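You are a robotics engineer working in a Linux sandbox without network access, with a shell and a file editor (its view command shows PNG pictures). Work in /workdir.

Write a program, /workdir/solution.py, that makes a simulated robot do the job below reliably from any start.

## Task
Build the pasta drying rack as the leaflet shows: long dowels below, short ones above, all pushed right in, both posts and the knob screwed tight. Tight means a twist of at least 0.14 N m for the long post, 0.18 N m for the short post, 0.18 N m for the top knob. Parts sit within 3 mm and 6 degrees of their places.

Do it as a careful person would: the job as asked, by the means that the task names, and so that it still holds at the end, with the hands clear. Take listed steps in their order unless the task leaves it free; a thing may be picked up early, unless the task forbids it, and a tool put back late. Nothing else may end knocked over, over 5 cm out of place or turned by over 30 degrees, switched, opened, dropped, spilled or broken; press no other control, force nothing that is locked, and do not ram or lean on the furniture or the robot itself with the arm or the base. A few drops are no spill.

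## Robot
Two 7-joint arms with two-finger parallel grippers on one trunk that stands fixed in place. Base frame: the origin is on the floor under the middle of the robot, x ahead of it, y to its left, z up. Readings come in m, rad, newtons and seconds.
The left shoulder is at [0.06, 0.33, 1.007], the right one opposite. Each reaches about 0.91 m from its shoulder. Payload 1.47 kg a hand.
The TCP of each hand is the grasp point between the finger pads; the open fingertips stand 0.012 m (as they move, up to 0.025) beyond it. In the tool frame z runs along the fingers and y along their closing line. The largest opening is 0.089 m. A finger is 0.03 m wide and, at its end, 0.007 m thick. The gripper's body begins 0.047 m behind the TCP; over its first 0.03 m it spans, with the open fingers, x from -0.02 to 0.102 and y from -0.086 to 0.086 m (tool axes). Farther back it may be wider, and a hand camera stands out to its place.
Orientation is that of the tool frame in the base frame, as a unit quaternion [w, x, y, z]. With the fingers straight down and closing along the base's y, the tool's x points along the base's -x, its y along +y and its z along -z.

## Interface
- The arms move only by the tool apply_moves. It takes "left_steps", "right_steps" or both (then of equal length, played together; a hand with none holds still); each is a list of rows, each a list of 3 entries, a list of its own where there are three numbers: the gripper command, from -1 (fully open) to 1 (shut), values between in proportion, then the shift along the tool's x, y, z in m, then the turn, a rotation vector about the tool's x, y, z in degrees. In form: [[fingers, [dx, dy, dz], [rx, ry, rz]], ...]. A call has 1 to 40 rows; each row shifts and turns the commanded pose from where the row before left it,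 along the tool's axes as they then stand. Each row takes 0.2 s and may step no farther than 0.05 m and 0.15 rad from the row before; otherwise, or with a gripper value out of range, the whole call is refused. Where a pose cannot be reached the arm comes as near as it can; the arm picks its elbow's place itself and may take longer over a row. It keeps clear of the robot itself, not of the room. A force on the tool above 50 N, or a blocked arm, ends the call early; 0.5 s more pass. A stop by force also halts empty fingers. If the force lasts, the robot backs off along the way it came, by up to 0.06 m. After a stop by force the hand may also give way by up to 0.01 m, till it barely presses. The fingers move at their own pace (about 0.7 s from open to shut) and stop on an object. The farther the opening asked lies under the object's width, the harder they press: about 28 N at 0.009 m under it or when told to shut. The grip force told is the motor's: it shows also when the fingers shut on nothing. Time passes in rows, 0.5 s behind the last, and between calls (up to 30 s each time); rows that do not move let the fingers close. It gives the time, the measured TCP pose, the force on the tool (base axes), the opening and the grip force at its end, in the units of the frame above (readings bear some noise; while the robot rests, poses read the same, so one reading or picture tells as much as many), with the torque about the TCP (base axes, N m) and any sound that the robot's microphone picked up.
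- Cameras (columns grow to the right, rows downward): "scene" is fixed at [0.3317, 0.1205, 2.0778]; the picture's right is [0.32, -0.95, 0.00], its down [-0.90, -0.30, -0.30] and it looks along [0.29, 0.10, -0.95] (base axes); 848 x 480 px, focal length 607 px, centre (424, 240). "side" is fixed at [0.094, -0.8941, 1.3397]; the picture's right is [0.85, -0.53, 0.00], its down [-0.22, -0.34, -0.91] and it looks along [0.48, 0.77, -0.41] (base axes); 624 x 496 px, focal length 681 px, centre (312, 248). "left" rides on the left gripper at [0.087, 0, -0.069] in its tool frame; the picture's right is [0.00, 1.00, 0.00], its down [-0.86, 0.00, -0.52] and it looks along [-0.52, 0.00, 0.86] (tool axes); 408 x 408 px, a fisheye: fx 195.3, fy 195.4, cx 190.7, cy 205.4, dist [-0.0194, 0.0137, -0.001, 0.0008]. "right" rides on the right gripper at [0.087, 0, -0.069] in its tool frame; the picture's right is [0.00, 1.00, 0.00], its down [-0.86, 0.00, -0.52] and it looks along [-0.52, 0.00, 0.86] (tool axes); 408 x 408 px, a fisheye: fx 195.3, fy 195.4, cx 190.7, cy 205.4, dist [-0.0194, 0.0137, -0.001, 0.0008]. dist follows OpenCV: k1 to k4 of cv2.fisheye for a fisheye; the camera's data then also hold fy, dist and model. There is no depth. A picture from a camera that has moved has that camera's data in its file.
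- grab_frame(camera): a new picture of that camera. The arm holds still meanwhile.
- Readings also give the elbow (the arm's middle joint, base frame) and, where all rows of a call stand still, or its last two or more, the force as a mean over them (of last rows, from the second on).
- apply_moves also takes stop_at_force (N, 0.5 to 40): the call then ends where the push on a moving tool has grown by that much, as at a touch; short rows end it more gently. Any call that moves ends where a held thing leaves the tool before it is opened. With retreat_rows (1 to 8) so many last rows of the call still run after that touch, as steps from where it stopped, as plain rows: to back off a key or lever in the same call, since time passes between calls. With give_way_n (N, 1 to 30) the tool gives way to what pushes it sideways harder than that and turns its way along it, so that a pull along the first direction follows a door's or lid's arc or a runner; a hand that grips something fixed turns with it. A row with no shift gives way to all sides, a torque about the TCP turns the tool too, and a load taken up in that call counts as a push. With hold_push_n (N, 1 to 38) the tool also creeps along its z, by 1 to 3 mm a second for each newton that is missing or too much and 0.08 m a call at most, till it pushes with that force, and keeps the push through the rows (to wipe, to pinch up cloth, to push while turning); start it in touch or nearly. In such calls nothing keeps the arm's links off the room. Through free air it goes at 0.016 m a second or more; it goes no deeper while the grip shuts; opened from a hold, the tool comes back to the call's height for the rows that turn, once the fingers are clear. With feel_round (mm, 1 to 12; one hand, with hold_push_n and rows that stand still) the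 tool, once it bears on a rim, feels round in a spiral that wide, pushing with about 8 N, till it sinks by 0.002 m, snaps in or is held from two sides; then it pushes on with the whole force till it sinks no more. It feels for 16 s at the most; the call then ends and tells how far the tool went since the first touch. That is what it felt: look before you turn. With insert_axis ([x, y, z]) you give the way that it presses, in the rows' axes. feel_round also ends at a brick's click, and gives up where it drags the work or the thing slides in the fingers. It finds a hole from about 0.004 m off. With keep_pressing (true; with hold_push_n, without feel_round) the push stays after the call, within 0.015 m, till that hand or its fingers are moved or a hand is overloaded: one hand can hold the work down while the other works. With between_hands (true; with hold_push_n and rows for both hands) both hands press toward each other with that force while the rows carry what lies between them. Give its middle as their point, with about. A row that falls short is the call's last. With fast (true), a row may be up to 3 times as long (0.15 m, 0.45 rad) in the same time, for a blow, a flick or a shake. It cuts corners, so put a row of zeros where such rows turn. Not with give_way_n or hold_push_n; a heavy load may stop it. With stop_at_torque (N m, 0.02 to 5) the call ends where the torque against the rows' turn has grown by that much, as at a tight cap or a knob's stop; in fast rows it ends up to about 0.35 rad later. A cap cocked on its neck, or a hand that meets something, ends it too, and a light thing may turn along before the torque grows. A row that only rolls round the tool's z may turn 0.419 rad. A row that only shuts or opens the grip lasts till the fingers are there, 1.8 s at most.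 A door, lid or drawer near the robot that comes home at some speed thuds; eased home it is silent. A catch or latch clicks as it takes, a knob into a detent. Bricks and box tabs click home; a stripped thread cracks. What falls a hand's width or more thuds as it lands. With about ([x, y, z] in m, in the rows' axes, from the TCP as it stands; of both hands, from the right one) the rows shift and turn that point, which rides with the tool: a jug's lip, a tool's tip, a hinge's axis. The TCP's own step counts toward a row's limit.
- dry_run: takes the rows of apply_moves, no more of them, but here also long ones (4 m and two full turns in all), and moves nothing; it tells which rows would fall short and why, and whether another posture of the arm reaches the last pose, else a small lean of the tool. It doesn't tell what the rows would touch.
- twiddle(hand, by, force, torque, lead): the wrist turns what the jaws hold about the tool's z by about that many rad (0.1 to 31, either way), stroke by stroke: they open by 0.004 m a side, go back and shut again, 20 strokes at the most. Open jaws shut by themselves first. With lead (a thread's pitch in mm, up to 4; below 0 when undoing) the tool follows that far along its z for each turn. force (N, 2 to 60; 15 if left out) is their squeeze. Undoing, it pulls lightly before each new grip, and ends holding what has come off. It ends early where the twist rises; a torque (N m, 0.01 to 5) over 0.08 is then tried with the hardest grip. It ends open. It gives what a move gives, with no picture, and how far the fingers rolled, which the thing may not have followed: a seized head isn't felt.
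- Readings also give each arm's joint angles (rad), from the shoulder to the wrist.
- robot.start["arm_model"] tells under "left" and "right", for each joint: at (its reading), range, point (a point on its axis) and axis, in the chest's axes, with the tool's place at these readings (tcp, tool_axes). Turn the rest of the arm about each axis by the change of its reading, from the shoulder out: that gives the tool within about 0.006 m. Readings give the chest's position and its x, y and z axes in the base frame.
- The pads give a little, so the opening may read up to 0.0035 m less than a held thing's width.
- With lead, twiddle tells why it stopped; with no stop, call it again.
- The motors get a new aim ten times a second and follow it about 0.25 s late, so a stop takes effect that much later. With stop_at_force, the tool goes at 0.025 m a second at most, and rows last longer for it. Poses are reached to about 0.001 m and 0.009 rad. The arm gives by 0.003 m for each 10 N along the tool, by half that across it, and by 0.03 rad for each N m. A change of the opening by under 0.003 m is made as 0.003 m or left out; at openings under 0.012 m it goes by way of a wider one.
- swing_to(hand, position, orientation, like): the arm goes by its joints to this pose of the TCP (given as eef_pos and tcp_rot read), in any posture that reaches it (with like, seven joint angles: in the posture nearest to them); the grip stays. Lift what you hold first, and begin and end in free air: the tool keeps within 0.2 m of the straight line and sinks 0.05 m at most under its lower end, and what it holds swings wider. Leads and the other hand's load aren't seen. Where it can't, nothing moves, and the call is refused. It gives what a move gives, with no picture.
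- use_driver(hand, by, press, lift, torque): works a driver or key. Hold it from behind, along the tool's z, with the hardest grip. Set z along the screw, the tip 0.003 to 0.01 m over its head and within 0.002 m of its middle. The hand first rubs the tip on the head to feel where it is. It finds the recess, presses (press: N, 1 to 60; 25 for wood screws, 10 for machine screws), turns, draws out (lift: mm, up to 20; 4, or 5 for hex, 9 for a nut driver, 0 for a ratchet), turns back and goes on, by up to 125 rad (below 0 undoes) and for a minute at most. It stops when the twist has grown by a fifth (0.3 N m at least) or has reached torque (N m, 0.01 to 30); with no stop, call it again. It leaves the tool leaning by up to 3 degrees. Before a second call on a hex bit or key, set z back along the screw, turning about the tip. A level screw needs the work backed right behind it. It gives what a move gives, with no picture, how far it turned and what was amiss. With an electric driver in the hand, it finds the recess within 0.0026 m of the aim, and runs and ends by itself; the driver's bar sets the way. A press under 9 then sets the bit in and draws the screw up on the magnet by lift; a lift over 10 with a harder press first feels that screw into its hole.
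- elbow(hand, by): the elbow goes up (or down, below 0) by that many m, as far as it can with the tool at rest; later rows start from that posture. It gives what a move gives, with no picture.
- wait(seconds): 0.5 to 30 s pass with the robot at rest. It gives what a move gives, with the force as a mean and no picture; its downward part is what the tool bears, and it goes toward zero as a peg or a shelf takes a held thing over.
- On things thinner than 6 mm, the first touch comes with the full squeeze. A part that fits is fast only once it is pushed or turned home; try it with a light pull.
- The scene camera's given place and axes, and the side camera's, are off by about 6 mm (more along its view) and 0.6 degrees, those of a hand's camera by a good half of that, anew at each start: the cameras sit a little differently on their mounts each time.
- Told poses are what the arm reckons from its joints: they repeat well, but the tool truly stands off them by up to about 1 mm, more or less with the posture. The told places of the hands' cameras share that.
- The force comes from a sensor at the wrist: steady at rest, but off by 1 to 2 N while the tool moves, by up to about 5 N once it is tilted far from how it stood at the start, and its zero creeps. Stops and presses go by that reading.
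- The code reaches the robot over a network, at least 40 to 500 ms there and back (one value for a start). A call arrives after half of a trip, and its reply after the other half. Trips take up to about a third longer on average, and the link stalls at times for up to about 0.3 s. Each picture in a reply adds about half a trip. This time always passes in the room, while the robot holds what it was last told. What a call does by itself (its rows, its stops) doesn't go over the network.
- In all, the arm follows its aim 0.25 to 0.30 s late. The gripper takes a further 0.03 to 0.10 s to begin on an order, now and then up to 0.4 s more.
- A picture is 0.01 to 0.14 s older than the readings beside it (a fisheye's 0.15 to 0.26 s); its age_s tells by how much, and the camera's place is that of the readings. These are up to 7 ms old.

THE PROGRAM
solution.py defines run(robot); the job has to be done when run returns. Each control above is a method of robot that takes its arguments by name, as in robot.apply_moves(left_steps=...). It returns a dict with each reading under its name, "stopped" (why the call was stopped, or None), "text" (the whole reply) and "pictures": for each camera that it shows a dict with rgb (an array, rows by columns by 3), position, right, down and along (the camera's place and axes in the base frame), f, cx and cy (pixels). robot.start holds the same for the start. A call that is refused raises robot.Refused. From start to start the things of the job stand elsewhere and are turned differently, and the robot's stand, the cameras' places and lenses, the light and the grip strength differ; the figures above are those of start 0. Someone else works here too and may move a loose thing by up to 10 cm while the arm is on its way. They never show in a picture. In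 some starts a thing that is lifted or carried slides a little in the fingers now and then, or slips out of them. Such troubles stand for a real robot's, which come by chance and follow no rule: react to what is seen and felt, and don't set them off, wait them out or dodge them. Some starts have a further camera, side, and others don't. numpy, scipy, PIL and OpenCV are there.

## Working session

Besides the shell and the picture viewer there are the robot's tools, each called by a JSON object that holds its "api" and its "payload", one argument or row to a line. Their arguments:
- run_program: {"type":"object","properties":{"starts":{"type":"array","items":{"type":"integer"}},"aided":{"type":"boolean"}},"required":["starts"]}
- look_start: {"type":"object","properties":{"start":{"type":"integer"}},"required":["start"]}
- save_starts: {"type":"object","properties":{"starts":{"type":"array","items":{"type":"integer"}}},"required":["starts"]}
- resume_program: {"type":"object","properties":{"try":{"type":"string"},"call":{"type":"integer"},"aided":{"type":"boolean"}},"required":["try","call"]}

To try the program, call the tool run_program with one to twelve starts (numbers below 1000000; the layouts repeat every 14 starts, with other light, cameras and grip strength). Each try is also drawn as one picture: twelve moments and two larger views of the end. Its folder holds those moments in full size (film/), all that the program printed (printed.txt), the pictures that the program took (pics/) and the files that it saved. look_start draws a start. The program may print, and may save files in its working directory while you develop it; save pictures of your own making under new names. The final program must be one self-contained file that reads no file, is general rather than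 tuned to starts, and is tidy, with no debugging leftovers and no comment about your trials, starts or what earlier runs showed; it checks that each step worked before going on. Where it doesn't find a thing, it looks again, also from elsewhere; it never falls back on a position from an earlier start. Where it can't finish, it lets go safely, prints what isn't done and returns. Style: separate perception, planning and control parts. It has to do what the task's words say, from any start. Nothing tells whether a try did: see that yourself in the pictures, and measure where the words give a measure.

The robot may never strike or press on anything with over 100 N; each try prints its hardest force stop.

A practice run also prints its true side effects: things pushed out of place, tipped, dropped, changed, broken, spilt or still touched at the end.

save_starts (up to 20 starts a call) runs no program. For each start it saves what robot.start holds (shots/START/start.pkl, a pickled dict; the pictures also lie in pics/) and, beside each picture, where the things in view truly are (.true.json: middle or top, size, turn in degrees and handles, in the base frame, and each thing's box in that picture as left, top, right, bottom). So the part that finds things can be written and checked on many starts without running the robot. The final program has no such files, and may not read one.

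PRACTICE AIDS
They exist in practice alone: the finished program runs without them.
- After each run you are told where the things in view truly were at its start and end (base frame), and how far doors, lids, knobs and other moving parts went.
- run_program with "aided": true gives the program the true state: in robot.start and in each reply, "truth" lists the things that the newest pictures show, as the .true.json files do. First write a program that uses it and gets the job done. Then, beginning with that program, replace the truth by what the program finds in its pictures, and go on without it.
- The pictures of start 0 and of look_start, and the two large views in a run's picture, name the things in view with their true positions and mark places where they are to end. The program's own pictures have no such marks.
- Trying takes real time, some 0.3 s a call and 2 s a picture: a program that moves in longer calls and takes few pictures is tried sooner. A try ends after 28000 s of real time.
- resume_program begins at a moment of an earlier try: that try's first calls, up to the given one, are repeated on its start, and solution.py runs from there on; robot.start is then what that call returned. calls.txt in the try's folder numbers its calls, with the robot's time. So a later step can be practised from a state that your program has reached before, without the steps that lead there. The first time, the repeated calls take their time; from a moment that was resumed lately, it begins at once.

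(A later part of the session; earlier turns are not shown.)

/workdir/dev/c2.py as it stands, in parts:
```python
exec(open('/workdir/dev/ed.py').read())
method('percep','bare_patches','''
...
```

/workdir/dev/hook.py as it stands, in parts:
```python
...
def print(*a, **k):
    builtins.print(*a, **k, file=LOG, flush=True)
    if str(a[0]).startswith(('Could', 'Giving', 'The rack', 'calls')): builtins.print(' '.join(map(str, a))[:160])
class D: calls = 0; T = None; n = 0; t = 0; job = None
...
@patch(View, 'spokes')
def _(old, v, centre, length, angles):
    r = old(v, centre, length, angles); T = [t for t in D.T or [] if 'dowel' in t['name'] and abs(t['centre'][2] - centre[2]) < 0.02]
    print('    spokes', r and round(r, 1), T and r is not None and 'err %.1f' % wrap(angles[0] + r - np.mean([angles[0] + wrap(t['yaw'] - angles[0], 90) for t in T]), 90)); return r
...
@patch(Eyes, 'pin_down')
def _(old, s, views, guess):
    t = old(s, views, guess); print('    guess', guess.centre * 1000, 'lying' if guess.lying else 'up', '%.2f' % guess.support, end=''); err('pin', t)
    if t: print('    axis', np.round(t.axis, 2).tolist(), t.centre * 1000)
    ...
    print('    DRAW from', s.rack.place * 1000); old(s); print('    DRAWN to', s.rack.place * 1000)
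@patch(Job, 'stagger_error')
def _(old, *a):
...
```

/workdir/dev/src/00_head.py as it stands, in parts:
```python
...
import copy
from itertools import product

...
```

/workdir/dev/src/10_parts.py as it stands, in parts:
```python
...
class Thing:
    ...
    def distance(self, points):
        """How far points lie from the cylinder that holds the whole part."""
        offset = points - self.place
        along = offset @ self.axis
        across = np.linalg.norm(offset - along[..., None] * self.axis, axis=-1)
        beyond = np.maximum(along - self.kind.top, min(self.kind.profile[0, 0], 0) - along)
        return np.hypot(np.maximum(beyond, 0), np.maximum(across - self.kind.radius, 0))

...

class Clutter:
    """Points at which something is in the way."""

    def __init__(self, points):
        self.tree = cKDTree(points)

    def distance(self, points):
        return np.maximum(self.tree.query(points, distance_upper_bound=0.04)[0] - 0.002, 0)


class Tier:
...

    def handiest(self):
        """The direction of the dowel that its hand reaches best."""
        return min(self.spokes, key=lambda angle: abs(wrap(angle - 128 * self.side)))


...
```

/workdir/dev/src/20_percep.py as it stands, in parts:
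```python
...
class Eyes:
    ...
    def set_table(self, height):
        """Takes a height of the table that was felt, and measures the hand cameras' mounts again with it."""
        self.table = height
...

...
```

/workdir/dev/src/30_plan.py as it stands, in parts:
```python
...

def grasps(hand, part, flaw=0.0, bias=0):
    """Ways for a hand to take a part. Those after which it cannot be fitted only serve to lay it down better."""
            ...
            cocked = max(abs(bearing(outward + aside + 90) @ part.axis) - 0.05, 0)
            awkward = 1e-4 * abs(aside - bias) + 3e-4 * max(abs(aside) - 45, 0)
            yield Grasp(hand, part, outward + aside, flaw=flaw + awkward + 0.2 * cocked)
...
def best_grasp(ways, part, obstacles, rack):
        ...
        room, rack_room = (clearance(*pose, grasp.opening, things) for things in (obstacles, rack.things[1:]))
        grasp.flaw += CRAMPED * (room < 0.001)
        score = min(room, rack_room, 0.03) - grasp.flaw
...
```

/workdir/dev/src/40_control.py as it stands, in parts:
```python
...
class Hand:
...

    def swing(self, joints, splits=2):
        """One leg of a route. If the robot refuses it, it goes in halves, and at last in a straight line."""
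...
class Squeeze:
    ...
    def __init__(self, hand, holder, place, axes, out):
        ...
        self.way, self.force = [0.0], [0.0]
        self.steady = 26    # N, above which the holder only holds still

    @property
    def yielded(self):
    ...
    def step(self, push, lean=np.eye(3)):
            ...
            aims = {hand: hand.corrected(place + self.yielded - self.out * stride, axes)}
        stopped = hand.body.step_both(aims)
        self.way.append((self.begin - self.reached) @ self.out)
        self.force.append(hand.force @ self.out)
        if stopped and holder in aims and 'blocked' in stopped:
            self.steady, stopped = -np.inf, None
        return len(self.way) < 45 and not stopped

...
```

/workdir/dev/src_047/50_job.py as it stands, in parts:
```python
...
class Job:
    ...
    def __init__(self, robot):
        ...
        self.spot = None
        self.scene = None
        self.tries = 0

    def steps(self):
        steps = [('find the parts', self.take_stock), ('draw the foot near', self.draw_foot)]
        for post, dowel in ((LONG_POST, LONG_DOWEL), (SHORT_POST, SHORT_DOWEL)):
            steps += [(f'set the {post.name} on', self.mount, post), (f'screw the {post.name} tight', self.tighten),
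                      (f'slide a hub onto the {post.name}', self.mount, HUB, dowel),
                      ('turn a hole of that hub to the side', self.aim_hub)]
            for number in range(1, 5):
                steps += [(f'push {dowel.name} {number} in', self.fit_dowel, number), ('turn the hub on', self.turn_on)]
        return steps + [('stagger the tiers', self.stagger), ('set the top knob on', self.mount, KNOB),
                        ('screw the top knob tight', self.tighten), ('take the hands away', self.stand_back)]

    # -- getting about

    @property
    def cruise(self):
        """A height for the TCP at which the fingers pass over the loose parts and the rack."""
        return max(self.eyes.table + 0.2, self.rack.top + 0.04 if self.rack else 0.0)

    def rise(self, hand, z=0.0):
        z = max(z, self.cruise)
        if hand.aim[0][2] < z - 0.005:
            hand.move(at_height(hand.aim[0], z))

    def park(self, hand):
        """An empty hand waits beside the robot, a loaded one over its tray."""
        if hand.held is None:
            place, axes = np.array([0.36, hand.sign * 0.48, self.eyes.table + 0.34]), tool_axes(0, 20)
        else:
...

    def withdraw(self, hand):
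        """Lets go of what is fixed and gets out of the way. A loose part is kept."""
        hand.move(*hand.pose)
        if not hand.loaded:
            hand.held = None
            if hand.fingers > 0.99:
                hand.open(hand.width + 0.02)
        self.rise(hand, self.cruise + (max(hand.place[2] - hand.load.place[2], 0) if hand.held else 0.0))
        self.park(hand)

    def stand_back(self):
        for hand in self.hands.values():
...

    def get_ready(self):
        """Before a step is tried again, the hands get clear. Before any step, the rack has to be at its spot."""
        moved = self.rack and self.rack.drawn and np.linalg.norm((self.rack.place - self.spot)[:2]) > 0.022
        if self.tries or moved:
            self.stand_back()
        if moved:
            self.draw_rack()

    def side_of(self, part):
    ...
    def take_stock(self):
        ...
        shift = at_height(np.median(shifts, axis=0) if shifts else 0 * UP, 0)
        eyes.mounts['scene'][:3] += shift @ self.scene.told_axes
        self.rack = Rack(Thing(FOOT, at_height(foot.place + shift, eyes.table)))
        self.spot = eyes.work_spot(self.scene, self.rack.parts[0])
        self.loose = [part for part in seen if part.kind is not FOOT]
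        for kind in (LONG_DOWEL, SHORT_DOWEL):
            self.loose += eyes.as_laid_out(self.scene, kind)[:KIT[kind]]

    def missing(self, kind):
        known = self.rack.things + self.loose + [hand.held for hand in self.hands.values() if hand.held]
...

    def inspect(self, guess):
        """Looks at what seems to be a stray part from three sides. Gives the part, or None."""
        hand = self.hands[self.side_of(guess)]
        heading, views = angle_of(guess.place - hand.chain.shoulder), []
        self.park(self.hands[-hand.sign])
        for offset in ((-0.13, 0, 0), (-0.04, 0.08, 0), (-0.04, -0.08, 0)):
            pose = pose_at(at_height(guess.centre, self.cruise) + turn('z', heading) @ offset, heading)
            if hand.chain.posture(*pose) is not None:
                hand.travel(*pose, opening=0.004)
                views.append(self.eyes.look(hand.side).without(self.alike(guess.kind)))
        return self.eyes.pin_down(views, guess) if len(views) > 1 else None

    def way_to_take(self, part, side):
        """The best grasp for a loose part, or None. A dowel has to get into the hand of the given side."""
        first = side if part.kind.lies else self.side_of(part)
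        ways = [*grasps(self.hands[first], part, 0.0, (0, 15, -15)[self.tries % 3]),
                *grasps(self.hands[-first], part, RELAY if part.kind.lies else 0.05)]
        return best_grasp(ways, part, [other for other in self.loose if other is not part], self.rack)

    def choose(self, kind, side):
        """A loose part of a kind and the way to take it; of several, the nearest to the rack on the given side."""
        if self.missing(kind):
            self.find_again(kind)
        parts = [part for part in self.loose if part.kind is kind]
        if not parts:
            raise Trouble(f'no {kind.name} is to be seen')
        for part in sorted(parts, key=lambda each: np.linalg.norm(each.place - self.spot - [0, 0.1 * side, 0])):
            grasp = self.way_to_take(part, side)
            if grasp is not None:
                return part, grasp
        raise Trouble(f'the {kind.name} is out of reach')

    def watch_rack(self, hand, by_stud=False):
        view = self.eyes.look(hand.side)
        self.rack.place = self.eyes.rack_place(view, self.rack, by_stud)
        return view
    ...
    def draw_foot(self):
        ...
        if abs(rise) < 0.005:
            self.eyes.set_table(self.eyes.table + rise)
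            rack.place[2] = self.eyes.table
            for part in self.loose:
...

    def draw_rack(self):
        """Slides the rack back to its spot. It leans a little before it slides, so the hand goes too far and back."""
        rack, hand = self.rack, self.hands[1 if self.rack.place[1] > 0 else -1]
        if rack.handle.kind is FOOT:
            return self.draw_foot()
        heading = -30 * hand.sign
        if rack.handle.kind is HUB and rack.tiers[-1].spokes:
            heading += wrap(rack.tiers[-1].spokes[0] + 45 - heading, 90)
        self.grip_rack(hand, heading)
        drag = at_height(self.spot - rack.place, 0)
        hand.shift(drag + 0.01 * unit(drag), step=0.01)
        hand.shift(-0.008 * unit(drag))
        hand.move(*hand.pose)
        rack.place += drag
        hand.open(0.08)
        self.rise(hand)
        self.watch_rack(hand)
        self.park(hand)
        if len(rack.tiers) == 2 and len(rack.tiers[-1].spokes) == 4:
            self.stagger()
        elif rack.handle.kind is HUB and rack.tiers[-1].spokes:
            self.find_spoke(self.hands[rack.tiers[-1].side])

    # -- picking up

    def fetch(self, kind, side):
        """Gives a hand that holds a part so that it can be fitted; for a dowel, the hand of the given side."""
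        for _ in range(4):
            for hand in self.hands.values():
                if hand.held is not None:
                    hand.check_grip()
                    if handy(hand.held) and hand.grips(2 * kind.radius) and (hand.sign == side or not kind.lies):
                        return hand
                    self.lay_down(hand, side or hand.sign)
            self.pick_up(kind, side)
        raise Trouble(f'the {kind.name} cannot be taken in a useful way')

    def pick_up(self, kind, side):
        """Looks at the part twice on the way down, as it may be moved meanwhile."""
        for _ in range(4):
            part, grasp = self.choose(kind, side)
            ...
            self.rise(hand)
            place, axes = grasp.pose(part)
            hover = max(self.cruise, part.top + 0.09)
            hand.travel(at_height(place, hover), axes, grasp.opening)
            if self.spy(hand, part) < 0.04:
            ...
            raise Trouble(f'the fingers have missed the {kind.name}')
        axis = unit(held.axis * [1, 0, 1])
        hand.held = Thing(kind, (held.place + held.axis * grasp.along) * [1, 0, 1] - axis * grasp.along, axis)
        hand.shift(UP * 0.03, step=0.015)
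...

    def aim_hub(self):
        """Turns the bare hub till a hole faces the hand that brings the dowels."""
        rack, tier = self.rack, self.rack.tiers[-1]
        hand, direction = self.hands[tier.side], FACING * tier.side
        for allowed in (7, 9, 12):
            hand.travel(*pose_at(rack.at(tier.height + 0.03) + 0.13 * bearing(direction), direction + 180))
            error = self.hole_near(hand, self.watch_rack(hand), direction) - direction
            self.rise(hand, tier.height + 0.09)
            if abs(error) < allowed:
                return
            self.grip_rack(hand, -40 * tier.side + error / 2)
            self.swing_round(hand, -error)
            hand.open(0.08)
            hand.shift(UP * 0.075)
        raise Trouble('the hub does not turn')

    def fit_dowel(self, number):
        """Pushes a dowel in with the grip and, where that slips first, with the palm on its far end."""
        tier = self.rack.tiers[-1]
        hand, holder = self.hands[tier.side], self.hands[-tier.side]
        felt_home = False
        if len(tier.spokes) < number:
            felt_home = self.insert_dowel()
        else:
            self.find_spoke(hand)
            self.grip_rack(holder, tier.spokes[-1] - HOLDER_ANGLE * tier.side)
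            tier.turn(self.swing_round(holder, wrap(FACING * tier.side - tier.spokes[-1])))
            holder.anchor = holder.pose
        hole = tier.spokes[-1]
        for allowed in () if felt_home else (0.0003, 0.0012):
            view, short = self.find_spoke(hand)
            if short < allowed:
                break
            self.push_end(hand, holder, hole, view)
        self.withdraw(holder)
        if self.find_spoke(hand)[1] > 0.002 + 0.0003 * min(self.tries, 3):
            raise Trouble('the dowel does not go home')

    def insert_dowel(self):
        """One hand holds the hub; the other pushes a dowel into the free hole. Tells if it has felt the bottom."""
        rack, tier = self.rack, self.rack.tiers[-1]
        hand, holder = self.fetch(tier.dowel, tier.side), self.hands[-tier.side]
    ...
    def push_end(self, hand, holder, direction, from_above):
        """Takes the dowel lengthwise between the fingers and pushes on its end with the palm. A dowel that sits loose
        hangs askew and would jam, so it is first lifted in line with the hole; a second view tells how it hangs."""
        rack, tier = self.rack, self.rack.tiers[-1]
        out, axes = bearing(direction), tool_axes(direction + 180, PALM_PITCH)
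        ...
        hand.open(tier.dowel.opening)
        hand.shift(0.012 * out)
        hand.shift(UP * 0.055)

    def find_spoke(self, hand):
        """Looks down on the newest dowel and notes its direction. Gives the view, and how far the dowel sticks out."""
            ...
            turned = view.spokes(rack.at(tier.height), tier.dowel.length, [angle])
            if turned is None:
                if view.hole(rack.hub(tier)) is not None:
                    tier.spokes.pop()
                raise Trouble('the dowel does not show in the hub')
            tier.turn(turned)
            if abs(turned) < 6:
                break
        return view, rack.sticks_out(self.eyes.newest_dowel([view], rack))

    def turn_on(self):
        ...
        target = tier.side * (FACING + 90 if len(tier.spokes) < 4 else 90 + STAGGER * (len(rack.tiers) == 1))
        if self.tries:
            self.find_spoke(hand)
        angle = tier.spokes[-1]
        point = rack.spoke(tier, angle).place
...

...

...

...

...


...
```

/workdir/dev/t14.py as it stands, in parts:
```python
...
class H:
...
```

```bash
cd /workdir; cat > /tmp/e2.py <<'E'
exec(open('/workdir/dev/ed.py').read())
sub('head','from itertools import product','from functools import partial\nfrom itertools import product')
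sub('parts','''    def handiest(self):
        """The direction of the dowel that its hand reaches best."""
        return min(self.spokes, key=lambda angle: abs(wrap(angle - 128 * self.side)))''','''    def handiest(self, side):
        """The direction of the dowel that the hand of a side reaches best."""
        return min(self.spokes, key=lambda angle: abs(wrap(angle - 128 * side)))''')
sub('job','''        self.scene = None
        self.tries = 0
''','''        self.scene = None
        self.clutter = np.zeros((0, 3))     # what was seen to lie round a stray part
        self.failed = []                    # the poses in which a part could not be taken
        self.tries = 0
''')
method('job','steps','''
    def steps(self):
        steps = [('find the parts', self.take_stock), ('draw the foot near', self.draw_foot)]
        for post, dowel in ((LONG_POST, LONG_DOWEL), (SHORT_POST, SHORT_DOWEL)):
            steps += [(f'set the {post.name} on', partial(self.mount, post)),
                      (f'screw the {post.name} tight', self.tighten),
                      (f'slide a hub onto the {post.name}', partial(self.mount, HUB, dowel)),
                      ('turn a hole of that hub to the side', self.aim_hub)]
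            for number in range(1, 5):
                steps += [(f'push {dowel.name} {number} in', partial(self.fit_dowel, number)),
                          ('turn the hub on', self.turn_on)]
        return steps + [('stagger the tiers', partial(self.stagger, 1, KNOB_DRAG)),
                        ('set the top knob on', partial(self.mount, KNOB)),
                        ('screw the top knob tight', self.tighten),
                        ('even out the stagger', partial(self.stagger, 0))]

    def attempt(self, name, *actions):
        """Tries a step several times. Tells whether it has worked."""
        for self.tries in range(6):
            try:
                for action in actions:
                    action()
                return True
            except (Trouble, ValueError, cv2.error, self.body.robot.Refused) as trouble:
                print(f'Could not {name}: {trouble}.')
        return False
''')
method('job','withdraw','''
    def withdraw(self, hand):
        """Lets go of what is fixed and gets out of the way. A loose part is kept."""
        hand.move(*hand.pose)
        if not hand.loaded:
            hand.held = None
            if hand.fingers > 0.99:
                hand.let_go()
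        self.rise(hand, self.cruise + (max(hand.place[2] - hand.load.place[2], 0) if hand.held else 0.0))
        self.park(hand)
''')
sub('control','''    def swing(self, joints, splits=2):''','''    def let_go(self):
        """Opens a little and backs off along the fingers, so that they lift nothing."""
        self.move(*self.pose)
        self.open(self.width + 0.015)
        self.shift(-0.04 * self.aim[1][:, 2])

    def swing(self, joints, splits=2):''')
sub('job','''    def get_ready(self):''','''    def set_down(self):
        """Takes the hands away, and puts what they still hold on the table."""
        self.stand_back()
        for hand in self.hands.values():
            if hand.held is not None:
                self.lay_down(hand, hand.sign)
                self.park(hand)

    def get_ready(self):''')
s=open(F['job']).read(); s=s[:s.index('    # -- when a step fails')].rstrip()+'''


def run(robot):
    job = Job(robot)
    steps = job.steps()
    while steps and job.attempt(steps[0][0], job.get_ready, steps[0][1]):
        steps.pop(0)
    job.attempt('take the hands away', job.set_down)
    print('Not done: ' + '; '.join(name for name, _ in steps) if steps else 'The rack is built.')
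'''; open(F['job'],'w').write(s)
sub('job','''        moved = self.rack and self.rack.drawn and np.linalg.norm((self.rack.place - self.spot)[:2]) > 0.022
        if self.tries or moved:
            self.stand_back()
        if moved:
            self.draw_rack()
''','''        if self.tries:
            self.stand_back()
        if self.rack and self.rack.drawn and np.linalg.norm((self.rack.place - self.spot)[:2]) > 0.022:
            self.set_down()
            self.draw_rack()
''')
sub('job','''        eyes.mounts['scene'][:3] += shift @ self.scene.told_axes
        self.rack = Rack(Thing(FOOT, at_height(foot.place + shift, eyes.table)))
        self.spot = eyes.work_spot(self.scene, self.rack.parts[0])
        self.loose = [part for part in seen if part.kind is not FOOT]
''','''        self.loose = [part for part in seen if part.kind is not FOOT]
        eyes.match_scene(self.scene, self.loose, shift)
        self.rack = Rack(Thing(FOOT, at_height(foot.place + shift, eyes.table)))
        self.spot = eyes.work_spot(self.scene, self.rack.parts[0])
''')
method('job','inspect','''
    def inspect(self, guess):
        """Looks from three sides at what seems to be a stray part, and at what lies round it. Gives it, or None."""
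        eyes, hand = self.eyes, self.hands[self.side_of(guess)]
        heading, views = angle_of(guess.place - hand.chain.shoulder), []
        self.park(self.hands[-hand.sign])
        for offset in ((-0.13, 0, 0), (-0.04, 0.08, 0), (-0.04, -0.08, 0)):
            place, axes = pose_at(at_height(guess.centre, eyes.table + 0.18) + turn('z', heading) @ offset, heading)
            if hand.chain.gets_down_to(place, axes):
                hand.travel(at_height(place, self.cruise), axes, opening=0.004)
                if clearance(place, axes, 0.004, self.rack.things + self.loose) > 0.02:
                    hand.move(place)
                views.append(eyes.look(hand.side).without(self.rack.things[1:]))
                self.rise(hand)
        if len(views) < 2:
            return None
        self.clutter = eyes.clutter(views, guess.centre)
        return eyes.pin_down(views, guess, self.alike(guess.kind))
''')
method('job','way_to_take','''
    def way_to_take(self, part, side):
        """The best grasp for a loose part, or None. A dowel has to get into the hand of the given side."""
        first = side if part.kind.lies else self.side_of(part)
        ways = [*grasps(self.hands[first], part), *grasps(self.hands[-first], part, RELAY if part.kind.lies else 0.05)]
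        for grasp, pose in product(ways, self.failed):
            grasp.flaw += 0.25 * grasp.likeness(part, pose)
        near = [other for other in self.loose if other is not part and separation(other, part) < 0.2]
        return best_grasp(ways, part, near + [Clutter(self.clutter[part.distance(self.clutter) > 0.006])], self.rack)
''')
sub('plan','def grasps(hand, part, flaw=0.0, bias=0):','def grasps(hand, part, flaw=0.0):')
sub('plan','abs(aside - bias)','abs(aside)')
method('job','choose','''
    def choose(self, kind, side):
        """A loose part of a kind and the way to take it: the nearest to the rack on a side that is easy to take."""
        if self.missing(kind):
            self.find_again(kind)
        parts, options = [part for part in self.loose if part.kind is kind], []
        for part in sorted(parts, key=lambda each: np.linalg.norm(each.place - self.spot - [0, 0.1 * side, 0])):
            grasp = self.way_to_take(part, side)
            if grasp is not None:
                options.append((part, grasp))
                if grasp.flaw < 0.04:
                    break
        if not options:
            raise Trouble(f'the {kind.name} is out of reach' if parts else f'no {kind.name} is to be seen')
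        return min(options, key=lambda option: option[1].flaw)
''')
sub('job','''            self.eyes.set_table(self.eyes.table + rise)
''','''            self.eyes.set_table(self.eyes.table + rise - np.clip(rise / 2, -0.001, 0.001))
''')
sub('percep','''        """Takes a height of the table that was felt, and measures the hand cameras' mounts again with it."""''','''        """Takes a better height of the table, and measures the hand cameras' mounts again with it."""''')
method('job','draw_rack','''
    def draw_rack(self):
        """Slides the rack back to its spot. It leans a little before it slides, so the hand goes too far and back."""
        rack, hand = self.rack, self.hands[1 if self.rack.place[1] > 0 else -1]
        if rack.handle.kind is FOOT:
            return self.draw_foot()
        tier, heading = rack.tiers[-1] if rack.handle.kind is HUB else None, -30 * hand.sign
        if tier and tier.spokes:
            heading += wrap(tier.spokes[0] + 45 - heading, 90)
        self.grip_rack(hand, heading)
        drag = at_height(self.spot - rack.place, 0)
        if not hand.follow(hand.line_to(hand.aim[0] + drag + 0.01 * unit(drag), hand.aim[1], step=0.01)):
            hand.shift(-0.008 * unit(drag))
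        rack.place += at_height(hand.place - hand.anchor[0], 0)
        hand.let_go()
        self.rise(hand)
        hand.open(0.08)
        self.watch_rack(hand)
        self.park(hand)
        if tier and tier.spokes:
            before = tier.spokes[-1]
            self.find_spoke(self.hands[tier.side])
            self.crank(before)
        elif tier:
            self.aim_hub()
''')
method('job','fetch','''
    def fetch(self, kind, side):
        """Gives a hand that holds a part so that it can be fitted; for a dowel, the hand of the given side.
        A part that has failed to go on several times is laid down and taken anew."""
        for picked in range(4):
            for hand in self.hands.values():
                if hand.held is not None:
                    hand.check_grip()
                    useful = handy(hand.held) and hand.grips(2 * kind.radius) and (hand.sign == side or not kind.lies)
                    if useful and (picked or self.tries != 3):
                        return hand
                    self.lay_down(hand, side or hand.sign)
            self.pick_up(kind, side)
        raise Trouble(f'the {kind.name} cannot be taken in a useful way')
''')
sub('job','''        place, axes = grasp.pose(part)
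        hand.settle(at_height(place, part.top + 0.045), axes)
''','''        self.failed.append(grasp.pose(part))
        place, axes = grasp.pose(part)
        hand.settle(at_height(place, part.top + 0.045), axes)
''')
sub('job','''        axis = unit(held.axis * [1, 0, 1])
''','''        self.failed, self.clutter = [], self.clutter[:0]
        axis = unit(held.axis * [1, 0, 1])
''')
method('job','aim_hub','''
    def aim_hub(self):
        """Turns the bare hub till a hole faces the hand that brings the dowels, and levels that hand's camera on it."""
        rack, tier = self.rack, self.rack.tiers[-1]
        hand, direction = self.hands[tier.side], FACING * tier.side
        for allowed in (7, 9, 12):
            hand.travel(*pose_at(rack.at(tier.height + 0.03) + 0.13 * bearing(direction), direction + 180))
            view = self.watch_rack(hand)
            error = self.hole_near(hand, view, direction) - direction
            self.rise(hand, tier.height + 0.09)
            if abs(error) < allowed:
                hand.travel(*pose_at(rack.at(rack.top + 0.045), direction + 180), opening=0.08)
                self.watch_rack(hand, by_stud=True)
                return self.eyes.level(hand.side, view, rack)
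            self.grip_rack(hand, -40 * tier.side + error / 2)
            self.swing_round(hand, -error)
            hand.open(0.08)
            hand.shift(UP * 0.075)
        raise Trouble('the hub does not turn')
''')
method('job','fit_dowel','''
    def fit_dowel(self, number):
        """Pushes a dowel in with the grip and, where that slips first, with the palm on its far end.
        How far it sticks out shows only roughly while the other hand is on the hub."""
        tier = self.rack.tiers[-1]
        hand, holder = self.hands[tier.side], self.hands[-tier.side]
        allowed = 0.0014 + 0.0003 * self.tries
        if len(tier.spokes) < number:
            pushes_beyond = () if self.insert_dowel() else (0.003, 0.003)
        elif self.find_spoke(hand)[1] < allowed:
            return
        else:
            self.grip_rack(holder, tier.spokes[-1] - HOLDER_ANGLE * tier.side)
            tier.turn(self.swing_round(holder, wrap(FACING * tier.side - tier.spokes[-1])))
            holder.anchor = holder.pose
            pushes_beyond = (-np.inf, 0.004)
        hole = tier.spokes[-1]
        for limit in pushes_beyond:
            view, short = self.find_spoke(hand)
            if short < limit or not self.push_end(hand, holder, hole, view):
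                break
        self.withdraw(holder)
        if self.find_spoke(hand)[1] > allowed:
            raise Trouble('the dowel does not go home')
''')
sub('job','''        hangs askew and would jam, so it is first lifted in line with the hole; a second view tells how it hangs."""''',
'''        hangs askew and would jam, so it is first lifted in line with the hole; a second view tells how it hangs.
        Tells whether the hub has stayed in the holder's grip."""''')
sub('job','''        hand.shift(0.012 * out)
        hand.shift(UP * 0.055)
''','''        hand.shift(0.012 * out)
        hand.shift(UP * 0.055)
        return not squeeze.stopped
''')
sub('control','''        stopped = hand.body.step_both(aims)
''','''        self.stopped = hand.body.step_both(aims)
''')
sub('control','''        if stopped and holder in aims and 'blocked' in stopped:
            self.steady, stopped = -np.inf, None
        return len(self.way) < 45 and not stopped''','''        if self.stopped and holder in aims and 'blocked' in self.stopped:
            self.steady, self.stopped = -np.inf, None
        return len(self.way) < 45 and not self.stopped''')
sub('control','''        self.steady = 26    # N, above which the holder only holds still
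''','''        self.steady = 26    # N, above which the holder only holds still
        self.stopped = None
''')
sub('job','''            if turned is None:
                if view.hole(rack.hub(tier)) is not None:
                    tier.spokes.pop()
                raise Trouble('the dowel does not show in the hub')
''','''            if turned is None:
                hole = view.hole(rack.hub(tier))
                if hole is not None and abs(wrap(hole - angle)) < 30:
                    tier.spokes.pop()
                    raise Trouble('the dowel has left its hole')
                turned = view.spokes(rack.at(tier.height), tier.dowel.length, tier.spokes, widest=85)
            if turned is None:
                raise Trouble('the dowel does not show in the hub')
''')
method('job','turn_on','''
    def crank(self, target):
        """Turns the uppermost hub by its newest dowel, till that points in a direction."""
        rack, tier = self.rack, self.rack.tiers[-1]
        hand, angle = self.hands[tier.side], tier.spokes[-1]
        if abs(wrap(target - angle)) < 4:
            return
        point = rack.spoke(tier, angle).place
        hand.travel(*pose_at(point + UP * 0.045, angle + 180), opening=tier.dowel.opening)
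        hand.settle(*pose_at(point, angle + 180))
        hand.close()
        if not hand.grips(2 * tier.dowel.radius):
            raise Trouble('the fingers have missed the dowel')
        tier.turn(self.swing_round(hand, wrap(target - angle)))
        if abs(wrap(target - tier.spokes[-1])) > 6 or not hand.grips(2 * tier.dowel.radius):
            raise Trouble('the hub has not turned all the way')
        hand.open(tier.dowel.opening)
        self.rise(hand, tier.height + 0.07)

    def turn_on(self):
        """Turns the next hole to the hand that brings the dowels, or a full tier into its stagger."""
        tier = self.rack.tiers[-1]
        if self.tries:
            self.find_spoke(self.hands[tier.side])
        self.crank(tier.side * (FACING + 90 if len(tier.spokes) < 4 else 90 + STAGGER * (len(self.rack.tiers) == 1)))
''')
method('job','stagger_error','''
    def stagger_error(self, hand):
        """Looks down on both tiers. Tells by how many degrees the upper dowels are off the middle between the lower."""
        rack, (lower, upper) = self.rack, self.rack.tiers
        angle = upper.handiest(hand.sign)
        hand.travel(*pose_at(rack.at(upper.height + 0.06) + 0.12 * bearing(angle), angle + 180), upper.dowel.opening)
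        view = self.watch_rack(hand)
        for tier in (upper, lower):
            turned = view.spokes(rack.at(tier.height), tier.dowel.length, tier.spokes, widest=47)
            if turned is None:
                raise Trouble(f'the {tier.dowel.name}s do not show')
            tier.turn(turned)
            view = view.without(rack.spoke(tier, each) for each in tier.spokes)
        return wrap(upper.spokes[0] - lower.spokes[0] - STAGGER, 90)
''')
method('job','stagger','''
    def stagger(self, level, lead=0.0):
        """Nudges the lower tier (level 0) or the upper one round with open fingers, till the upper one leads
        the right stagger by so many degrees. The tight knob holds the upper tier, but the lower one stays free."""
        tier, upper = self.rack.tiers[level], self.rack.tiers[1]
        hand, radius = self.hands[upper.side], tier.home + tier.dowel.top - 0.015
        play = np.degrees((tier.dowel.opening / 2 - tier.dowel.radius) / (radius - 0.012))

        def astride(angle, z=tier.height):
            return pose_at(self.rack.at(z) + radius * bearing(angle), angle + 180)

        self.park(self.hands[-hand.sign])
        for nudges in range(4):
            by = (lead - self.stagger_error(hand)) * (1 if tier is upper else -1)
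            if abs(by) < 1.5 + 0.5 * nudges:
                return
            angle = tier.handiest(hand.sign)
            hand.travel(*astride(angle, upper.height + 0.06))
            hand.settle(*astride(angle))
            sweep = by + play * np.sign(by)
            hand.follow([astride(angle + sweep * share) for share in np.linspace(0, 1, int(abs(sweep)) + 8)])
            hand.move(*astride(angle + by))
            tier.turn(by)
            self.rise(hand)
        raise Trouble('the tier does not turn')
''')
# ---- hook
sub('hook',"('Could', 'Giving', 'The rack', 'calls')","('Could', 'Not done', 'The rack', 'calls')")
sub('hook',"def _(old, v, centre, length, angles):\n    r = old(v, centre, length, angles);","def _(old, v, centre, length, angles, **k):\n    r = old(v, centre, length, angles, **k);")
sub('hook',"def _(old, s, views, guess):\n    t = old(s, views, guess);","def _(old, s, views, guess, alike):\n    t = old(s, views, guess, alike);")
sub('hook',"@patch(Job, 'stagger_error')","""@patch(Eyes, 'level')
def _(old, s, camera, *a):
    old(s, camera, *a); print('    LIFT %.1f' % (s.lifts[camera] * 1000))
@patch(Job, 'stagger_error')""")
E
python /tmp/e2.py && python dev/mk.py dev
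cat > dev/t29.py <<'E'
# rooms of the normal grasps on all layouts
exec(open('/workdir/dev/t16.py').read())
for s in range(14):
    v=shot(s); st=v.state; T=v.truth; H={g:types.SimpleNamespace(chain=Chain(st,n),sign=g) for n,g in (('left',1),('right',-1))}
    foot=[t for t in T if t.kind is FOOT][0]; rack=Rack(Thing(FOOT,[WORK_X,foot.place[1],0.74])); loose=[t for t in T if t.kind is not FOOT]; row=[]; t0=time.time()
    for kind,side in [(LONG_POST,1),(HUB,1)]+[(LONG_DOWEL,1)]*4+[(SHORT_POST,-1),(HUB,-1)]+[(SHORT_DOWEL,-1)]*4+[(KNOB,-1)]:
        part=min([t for t in loose if t.kind is kind],key=lambda t:np.linalg.norm(t.place-rack.place-[0,0.1*side,0])); loose.remove(part)
        g=best_grasp([*grasps(H[side],part),*grasps(H[-side],part,RELAY if kind.lies else 0.05)],part,loose+[Clutter(np.zeros((0,3)))],rack)
        row.append('%2.0f%s'%(clearance(*g.pose(part),g.opening,loose)*1000,'' if g.flaw<0.012 else '(f%.2f)'%g.flaw))
        if not kind.lies:
            rack.add(kind); rack.screwed_down()
            if kind is HUB: rack.tiers.append(Tier(LONG_DOWEL if side>0 else SHORT_DOWEL,side,rack.handle.centre[2]))
        else:
            t=rack.tiers[-1]; n=len(t.spokes)+1; t.spokes=[side*(184+90*i) for i in range(n)] if n<4 else [side*((135 if side>0 else 90)+90*i) for i in range(4)]
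    print(s,' '.join(row),'%.0fs'%(time.time()-t0))
E
python dev/t29.py
```

```text
0 62 24  2  2  2 508 21 15  1  2  2 118 1000 1s
1 65 17  2  2  2 481 21 16  2  2  2 118 1000 1s
2 65 17  2  2  2 467 21 15  2  2  1 117 1000 1s
3 69 14  2  2  2 508 21 15  2  2  2 118 1000 1s
4 62 23  2  2  2 489 21 16  2  2  2 118 1000 1s
5 60 28  2  1  2 520 21 15  2  1  2 117 1000 1s
6 66 23  2  2  2 520 21 14  2  2  1 117 1000 1s
7 68 14  2  2  2 491 22 15  1  2  1 117 1000 1s
8 64 26  2  2  2 497 21 15  2  2  2 118 1000 1s
9 67 13  2  2  2 484 23 11  2  2  2 118 1000 1s
10 68 14  2  2  2 500 23 12  2  1  2 117 1000 1s
11 68 14  2  2  2 474 21 16  1  2  1 118 1000 1s
12 62 25  2  1  2 510 21 15  2  2  2 118 1000 1s
13 65 17  2  2  2 498 21 13  2  1  2 118 1000 1s
```

```bash
cd /workdir; cat > /tmp/e3.py <<'E'
exec(open('/workdir/dev/ed.py').read())
sub('parts','''        """How far points lie from the cylinder that holds the whole part."""
        offset = points - self.place
        along = offset @ self.axis
        across = np.linalg.norm(offset - along[..., None] * self.axis, axis=-1)
        beyond = np.maximum(along - self.kind.top, min(self.kind.profile[0, 0], 0) - along)
        return np.hypot(np.maximum(beyond, 0), np.maximum(across - self.kind.radius, 0))''','''        """How far points lie outside the cylinder that holds the whole part; below zero inside it."""
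        offset = points - self.place
        along = offset @ self.axis
        beside = np.linalg.norm(offset - along[..., None] * self.axis, axis=-1) - self.kind.radius
        beyond = np.maximum(along - self.kind.top, min(self.kind.profile[0, 0], 0) - along)
        return np.hypot(np.maximum(beyond, 0), np.maximum(beside, 0)) + np.minimum(np.maximum(beyond, beside), 0)''')
method('parts','Clutter','''
class Clutter:
    """Points at which something is in the way that is none of the known things."""

    def __init__(self, points, known):
        self.tree = cKDTree(points[np.all([thing.distance(points) > 0.006 for thing in known], axis=0)])

    def distance(self, points):
        return self.tree.query(points, distance_upper_bound=0.04)[0] - 0.0045
''')
sub('plan','CRAMPED * (room < 0.001)','CRAMPED * (room < -0.0015)')
sub('job','near + [Clutter(self.clutter[part.distance(self.clutter) > 0.006])]','near + [Clutter(self.clutter, near + [part])]')
E
python /tmp/e3.py; cat > dev/t30.py <<'E'
# clutter + pin_down + grasp choice on recorded inspect cases
__name__='x'; exec(open('/workdir/dev/t26.py').read())
st=pickle.load(open('/workdir/shots/2/start.pkl','rb')); H={g:types.SimpleNamespace(chain=Chain(st,n),sign=g) for n,g in (('left',1),('right',-1))}
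ims=[];labs=[]
for name,n,k,c,ly,vs in cases:
    if not name.startswith(tuple(sys.argv[1].split(','))) or len(vs)<2: continue
    e=eyes_for(vs[0]); J=vs[0].job['job']; rack=J['rack']; alike=[t for t in rack.things+J['loose'] if t.kind.wood==k.wood]
    views=[v.without(rack.things[1:]) for v in vs]; t0=time.time()
    guess=Thing(k,c-(bearing(0) if ly=='lying' else UP)*k.middle,bearing(0) if ly=='lying' else UP)
    cl=e.clutter(views,c); p=e.pin_down(views,guess,alike)
    T=min([t for t in vs[-1].T if KIND.get(t['name']) is k],key=lambda t:np.linalg.norm(t['centre']-c),default=None)
    if p is None: print(name,n,k.name,'None',T and np.linalg.norm(T['centre']-c).round(3)); continue
    side=1 if p.place[1]>J['spot'][1] else -1; near=[o for o in J['loose'] if separation(o,p)<0.2]; C=Clutter(cl,near+[p]); out=[]; failed=[]
    for i in range(3):
        ways=[*grasps(H[side],p),*grasps(H[-side],p,0.2 if k.lies else 0.05)]
        for g,f in product(ways,failed): g.flaw+=0.25*g.likeness(p,f)
        g=best_grasp(ways,p,near+[C],rack)
        if g is None: break
        failed.append(g.pose(p)); out.append('h%.0f p%.0f s%.0f a%.0f f%.2f'%(g.heading,g.pitch,g.skew,g.along*1000,g.flaw))
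    print(name,n,k.name,'%.2f'%p.support,((p.place+p.axis*(0 if k.lies else k.top/2)-T['centre'])*1000).round(),'tilt %.0f/%d'%(np.degrees(np.arccos(abs(p.axis[2]))),T['tilt']),'cloud',C.tree.n,out,'%.0fs'%(time.time()-t0))
    if C.tree.n>15 and len(ims)<8:
        v=vs[1]; im=cv2.resize(v.raw,None,fx=3,fy=3)
        for u in v.project(C.tree.data)*3: cv2.circle(im,tuple(int(x) for x in u),1,(255,0,255),-1)
        for b in gripper_boxes(g.opening)[1::3]:
            for u in v.project(failed[0][0]+b@failed[0][1].T)*3: cv2.circle(im,tuple(int(x) for x in u),1,(0,255,255),-1)
        u=np.clip(v.project(p.centre)*3,200,1024).astype(int); ims.append(im[u[1]-200:u[1]+200,u[0]-200:u[0]+200]); labs.append(f'{name} {n}')
mont(ims,cols=4,s=1.0,labels=labs)
E
python dev/t30.py 049,047 2>&1 | cut -c1-230
```

```text
Traceback (most recent call last):
  File "/workdir/dev/t30.py", line 7, in <module>
    e=eyes_for(vs[0]); J=vs[0].job['job']; rack=J['rack']; alike=[t for t in rack.things+J['loose'] if t.kind.wood==k.wood]
  File "<string>", line 9, in eyes_for
TypeError: 'dict' object is not callable
```

View /workdir/view/m.png

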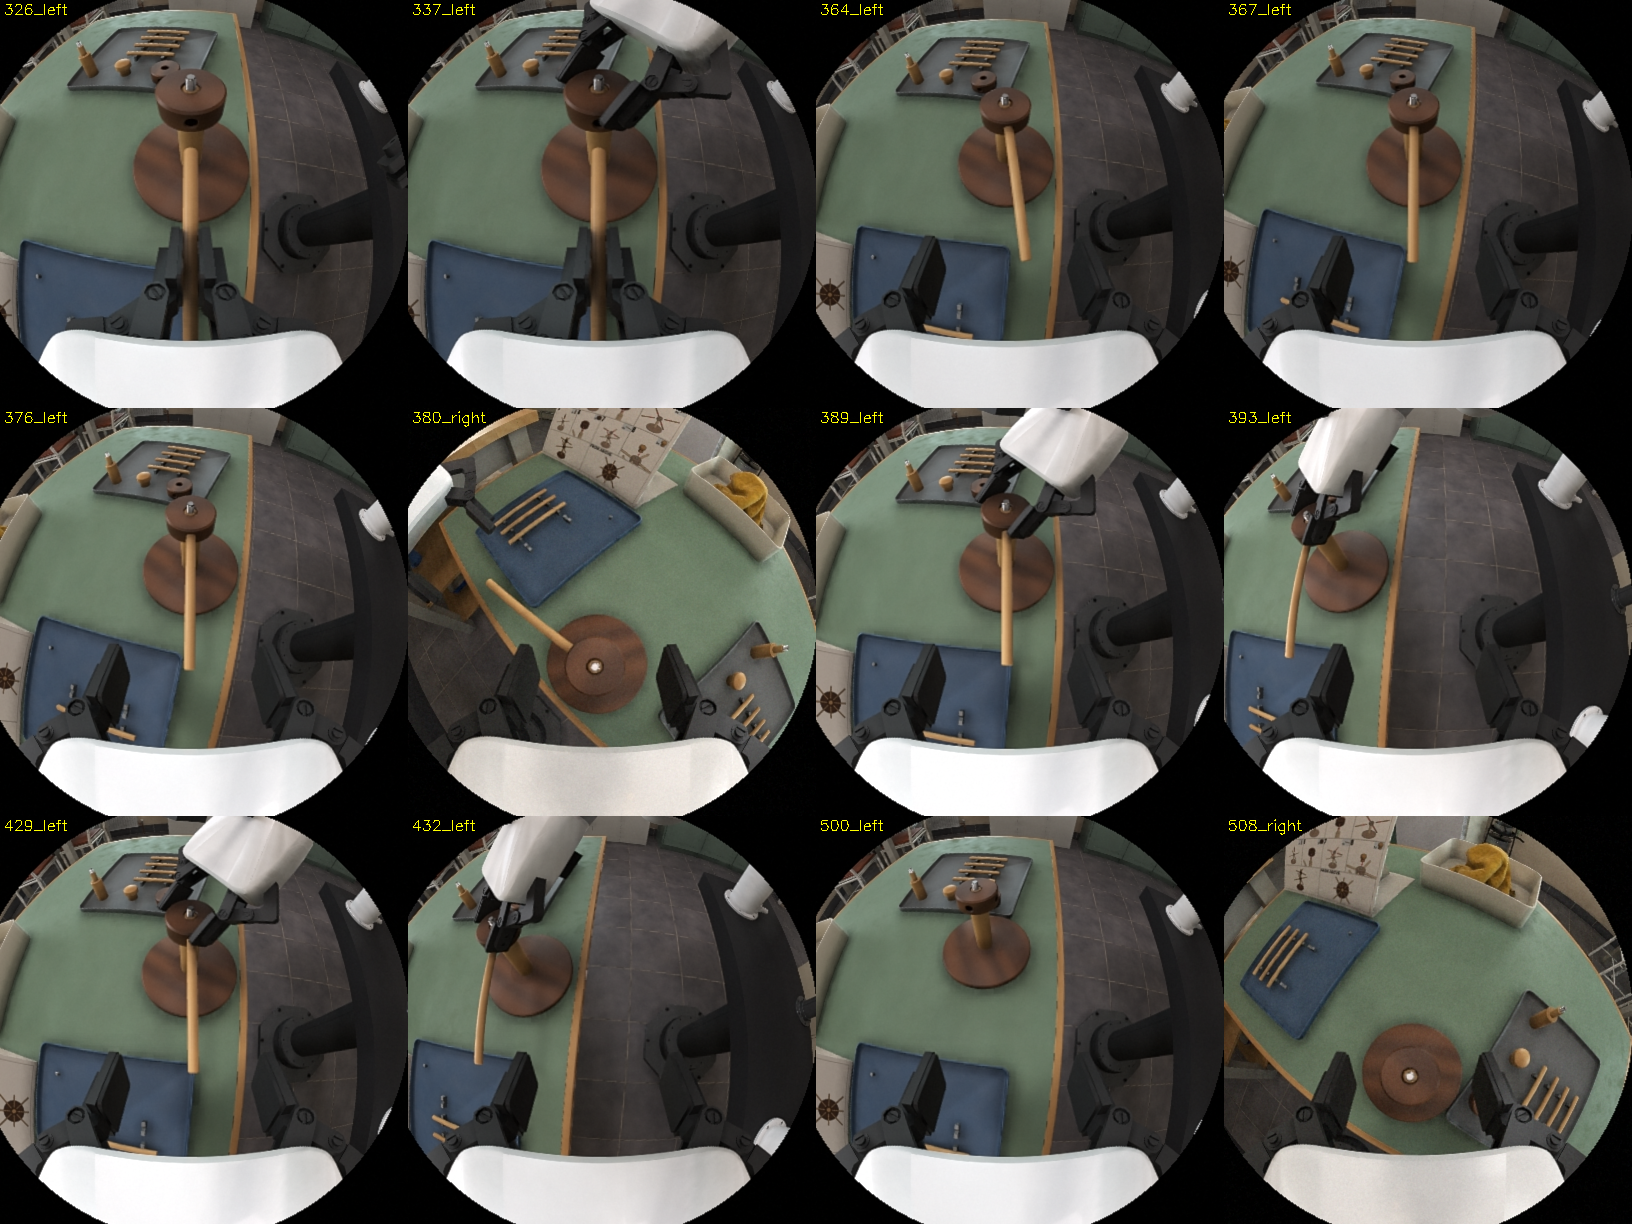

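```bash
cd /workdir; sed -i 's/; H={g:/; HH={g:/; s/H\[side\]/HH[side]/; s/(H\[-side\]/(HH[-side]/' dev/t30.py; timeout 570 python dev/t30.py 049,047 2>&1 | cut -c1-230
```

```text
047_start1 23 long post 0.92 [-0. -1.  0.] tilt 0/0 cloud 30 ['h0 p45 s0 a74 f0.00', 'h75 p45 s0 a74 f0.02', 'h-45 p45 s0 a74 f0.10'] 0s
047_start1 36 hub 0.88 [ 2. -1. -2.] tilt 0/0 cloud 94 ['h45 p45 s0 a13 f0.00', 'h-45 p45 s0 a13 f0.01', 'h-0 p45 s0 a13 f0.14'] 1s
047_start1 43 hub 0.89 [ 1. -1. -2.] tilt 0/0 cloud 294 ['h14 p45 s0 a13 f0.00', 'h-76 p45 s0 a13 f0.02', 'h59 p45 s0 a13 f0.15'] 1s
047_start1 57 long dowel 0.98 [-0.  0. -0.] tilt 85/97 cloud 89 ['h-64 p50 s0 a0 f0.01', 'h-24 p50 s40 a-22 f0.07', 'h-24 p50 s40 a22 f0.07'] 1s
047_start2 22 long post 0.90 [-1. -2.  2.] tilt 90/90 cloud 39 ['h-50 p45 s-40 a74 f0.02', 'h30 p45 s40 a74 f0.02', 'h-10 p15 s0 a16 f0.21'] 1s
047_start2 35 hub 0.63 [-1. -1.  1.] tilt 88/90 cloud 57 ['h-105 p43 s-20 a13 f0.02', 'h-45 p43 s40 a13 f0.05', 'h-125 p43 s-40 a13 f0.23'] 2s
047_start2 49 long dowel 0.95 [-0. -2.  2.] tilt 82/83 cloud 93 ['h-8 p37 s0 a0 f0.00', 'h32 p37 s40 a-22 f0.06', 'h-48 p37 s-40 a-22 f0.07'] 1s
047_start4 23 long post 0.91 [-0.  2.  0.] tilt 0/0 cloud 41 ['h3 p45 s0 a74 f0.00', 'h-72 p45 s0 a74 f0.02', 'h48 p45 s0 a74 f0.10'] 0s
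047_start4 36 hub 0.83 [ 1.  2. -1.] tilt 0/180 cloud 15 ['h50 p45 s0 a13 f0.00', 'h-40 p45 s0 a13 f0.01', 'h5 p45 s0 a13 f0.14'] 1s
047_start4 43 hub 0.86 [-1.  2.  1.] tilt 0/180 cloud 22 ['h50 p45 s0 a13 f0.00', 'h-40 p45 s0 a13 f0.01', 'h5 p45 s0 a13 f0.14'] 1s
047_start4 57 long dowel 0.99 [-1.  2.  0.] tilt 88/90 cloud 73 ['h-37 p47 s0 a-22 f0.02', 'h-37 p47 s0 a22 f0.02', 'h3 p47 s40 a0 f0.08'] 1s
047_start6 23 long post 1.00 [1. 0. 2.] tilt 82/82 cloud 64 ['h-91 p37 s0 a74 f0.01', 'h-51 p37 s40 a74 f0.12', 'h-91 p15 s0 a16 f0.22'] 1s
047_start6 36 hub 0.88 [1. 0. 1.] tilt 16/16 cloud 147 ['h-101 p45 s0 a13 f0.02', 'h4 p45 s0 a13 f0.05', 'h-56 p45 s0 a13 f0.14'] 1s
047_start6 50 long dowel 1.00 [1. 0. 3.] tilt 84/97 cloud 55 ['h-119 p51 s0 a0 f0.01', 'h101 p39 s40 a22 f0.07', 'h21 p39 s-40 a-22 f0.07'] 1s
049_start11 81 short post 0.87 [-1. -0.  1.] tilt 0/0 cloud 18 ['h39 p45 s0 a35 f0.00', 'h84 p45 s0 a35 f0.08', 'h24 p45 s0 a35 f0.24'] 1s
049_start11 94 hub 0.87 [-1. -0. -2.] tilt 0/0 cloud 55 ['h48 p45 s0 a13 f0.00', 'h108 p45 s0 a13 f0.05', 'h-9 p45 s0 a13 f0.11'] 1s
049_start12 82 short post 0.82 [-1.  1.  2.] tilt 79/103 cloud 65 ['h55 p15 s0 a9 f0.21', 'h15 p15 s-40 a53 f0.23', 'h95 p15 s40 a31 f0.25'] 1s
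049_start12 89 short post 0.82 [-1.  1. -0.] tilt 80/103 cloud 43 ['h55 p15 s0 a9 f0.21', 'h15 p15 s-40 a53 f0.23', 'h95 p15 s40 a31 f0.25'] 2s
049_start12 96 short post 0.81 [-1.  1. -0.] tilt 80/103 cloud 38 ['h54 p15 s0 a9 f0.21', 'h14 p15 s-40 a53 f0.23', 'h94 p15 s40 a31 f0.25'] 1s
049_start12 103 short post 0.80 [-0.  1.  2.] tilt 80/103 cloud 65 ['h55 p15 s0 a9 f0.21', 'h15 p15 s-40 a53 f0.23', 'h95 p15 s40 a31 f0.25'] 3s
049_start12 110 short post 0.81 [-1.  1.  2.] tilt 79/103 cloud 88 ['h54 p15 s0 a9 f0.21', 'h14 p15 s-40 a53 f0.23', 'h94 p15 s40 a31 f0.25'] 2s
049_start8 77 short post 0.81 [ 1.  1. -1.] tilt 85/90 cloud 46 ['h28 p50 s40 a35 f0.02', 'h8 p45 s20 a9 f0.26', 'h28 p50 s40 a35 f0.31'] 2s
049_start8 84 short post 0.80 [0. 1. 3.] tilt 89/90 cloud 195 ['h35 p44 s40 a35 f0.02', 'h35 p44 s40 a35 f0.27', 'h35 p45 s40 a9 f0.33'] 3s
049_start8 99 hub 0.80 [ 2.  2. 12.] tilt 16/0 cloud 209 ['h123 p45 s0 a13 f0.06', 'h93 p45 s0 a13 f0.20', 'h123 p45 s0 a13 f0.45'] 1s
049_start8 106 hub 0.83 [2. 4. 7.] tilt 17/0 cloud 216 ['h93 p45 s0 a13 f0.04', 'h123 p45 s0 a13 f0.21', 'h93 p45 s0 a13 f0.43'] 1s
049_start8 126 short dowel 0.96 [ 8. 41. -6.] tilt 81/90 cloud 164 ['h3 p15 s0 a40 f0.21', 'h3 p54 s0 a0 f0.41', 'h-17 p15 s-20 a40 f0.42'] 3s
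049_start8 144 short dowel 1.00 [ 0.  0. -1.] tilt 89/90 cloud 1 ['h3 p46 s0 a0 f0.00', 'h-37 p46 s-40 a16 f0.08', 'h43 p46 s40 a-16 f0.08'] 0s
049_start8 164 short dowel 0.88 [1. 1. 0.] tilt 90/90 cloud 297 ['h2 p15 s0 a40 f0.21', 'h42 p45 s40 a-40 f0.23', 'h-38 p15 s-40 a40 f0.32'] 3s
049_start8 170 short dowel 0.99 [1. 1. 2.] tilt 89/90 cloud 298 ['h-0 p15 s0 a40 f0.21', 'h40 p45 s40 a-40 f0.23', 'h-40 p15 s-40 a40 f0.32'] 3s
049_start8 176 short dowel 0.99 [1. 1. 2.] tilt 89/90 cloud 270 ['h-0 p15 s0 a40 f0.21', 'h40 p45 s40 a-40 f0.23', 'h-40 p15 s-40 a40 f0.32'] 2s
049_start8 182 short dowel 1.00 [0. 1. 1.] tilt 90/90 cloud 249 ['h40 p45 s40 a0 f0.02', 'h-0 p15 s0 a40 f0.21', 'h-0 p15 s0 a-40 f0.21'] 2s
049_start8 188 short dowel 1.00 [1. 1. 2.] tilt 89/90 cloud 267 ['h-0 p15 s0 a40 f0.21', 'h40 p45 s40 a-40 f0.23', 'h-40 p15 s-40 a40 f0.32'] 2s
049_start8 194 short dowel 1.00 [-15.  59.  -9.] tilt 89/90 cloud 342 ['h85 p15 s40 a40 f0.23', 'h25 p44 s-20 a0 f0.41', 'h85 p44 s40 a-16 f0.45'] 3s
049_start9 53 long dowel 1.00 [-0. -1. -0.] tilt 90/90 cloud 201 ['h1 p45 s0 a22 f0.01', 'h1 p15 s0 a54 f0.23', 'h41 p15 s40 a-54 f0.23'] 1s
049_start9 95 long dowel None 0.332
049_start9 136 short post 0.89 [0. 0. 2.] tilt 0/0 cloud 16 ['h66 p45 s0 a35 f0.00', 'h21 p45 s0 a35 f0.07', 'h96 p45 s0 a35 f0.17'] 1s
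049_start9 149 hub 0.89 [-1.  0.  4.] tilt 0/0 cloud 370 ['h-12 p45 s0 a13 f0.00', 'h63 p45 s0 a13 f0.01', 'h108 p45 s0 a13 f0.12'] 1s
049_start9 171 short dowel 1.00 [2. 1. 3.] tilt 89/90 cloud 31 ['h-44 p15 s-40 a-40 f0.23', 'h36 p15 s40 a40 f0.23', 'h-4 p44 s0 a0 f0.40'] 3s
049_start9 190 short dowel 0.99 [1. 1. 2.] tilt 89/90 cloud 45 ['h-9 p44 s0 a0 f0.00', 'h31 p44 s40 a16 f0.08', 'h-49 p44 s-40 a16 f0.09'] 1s
```

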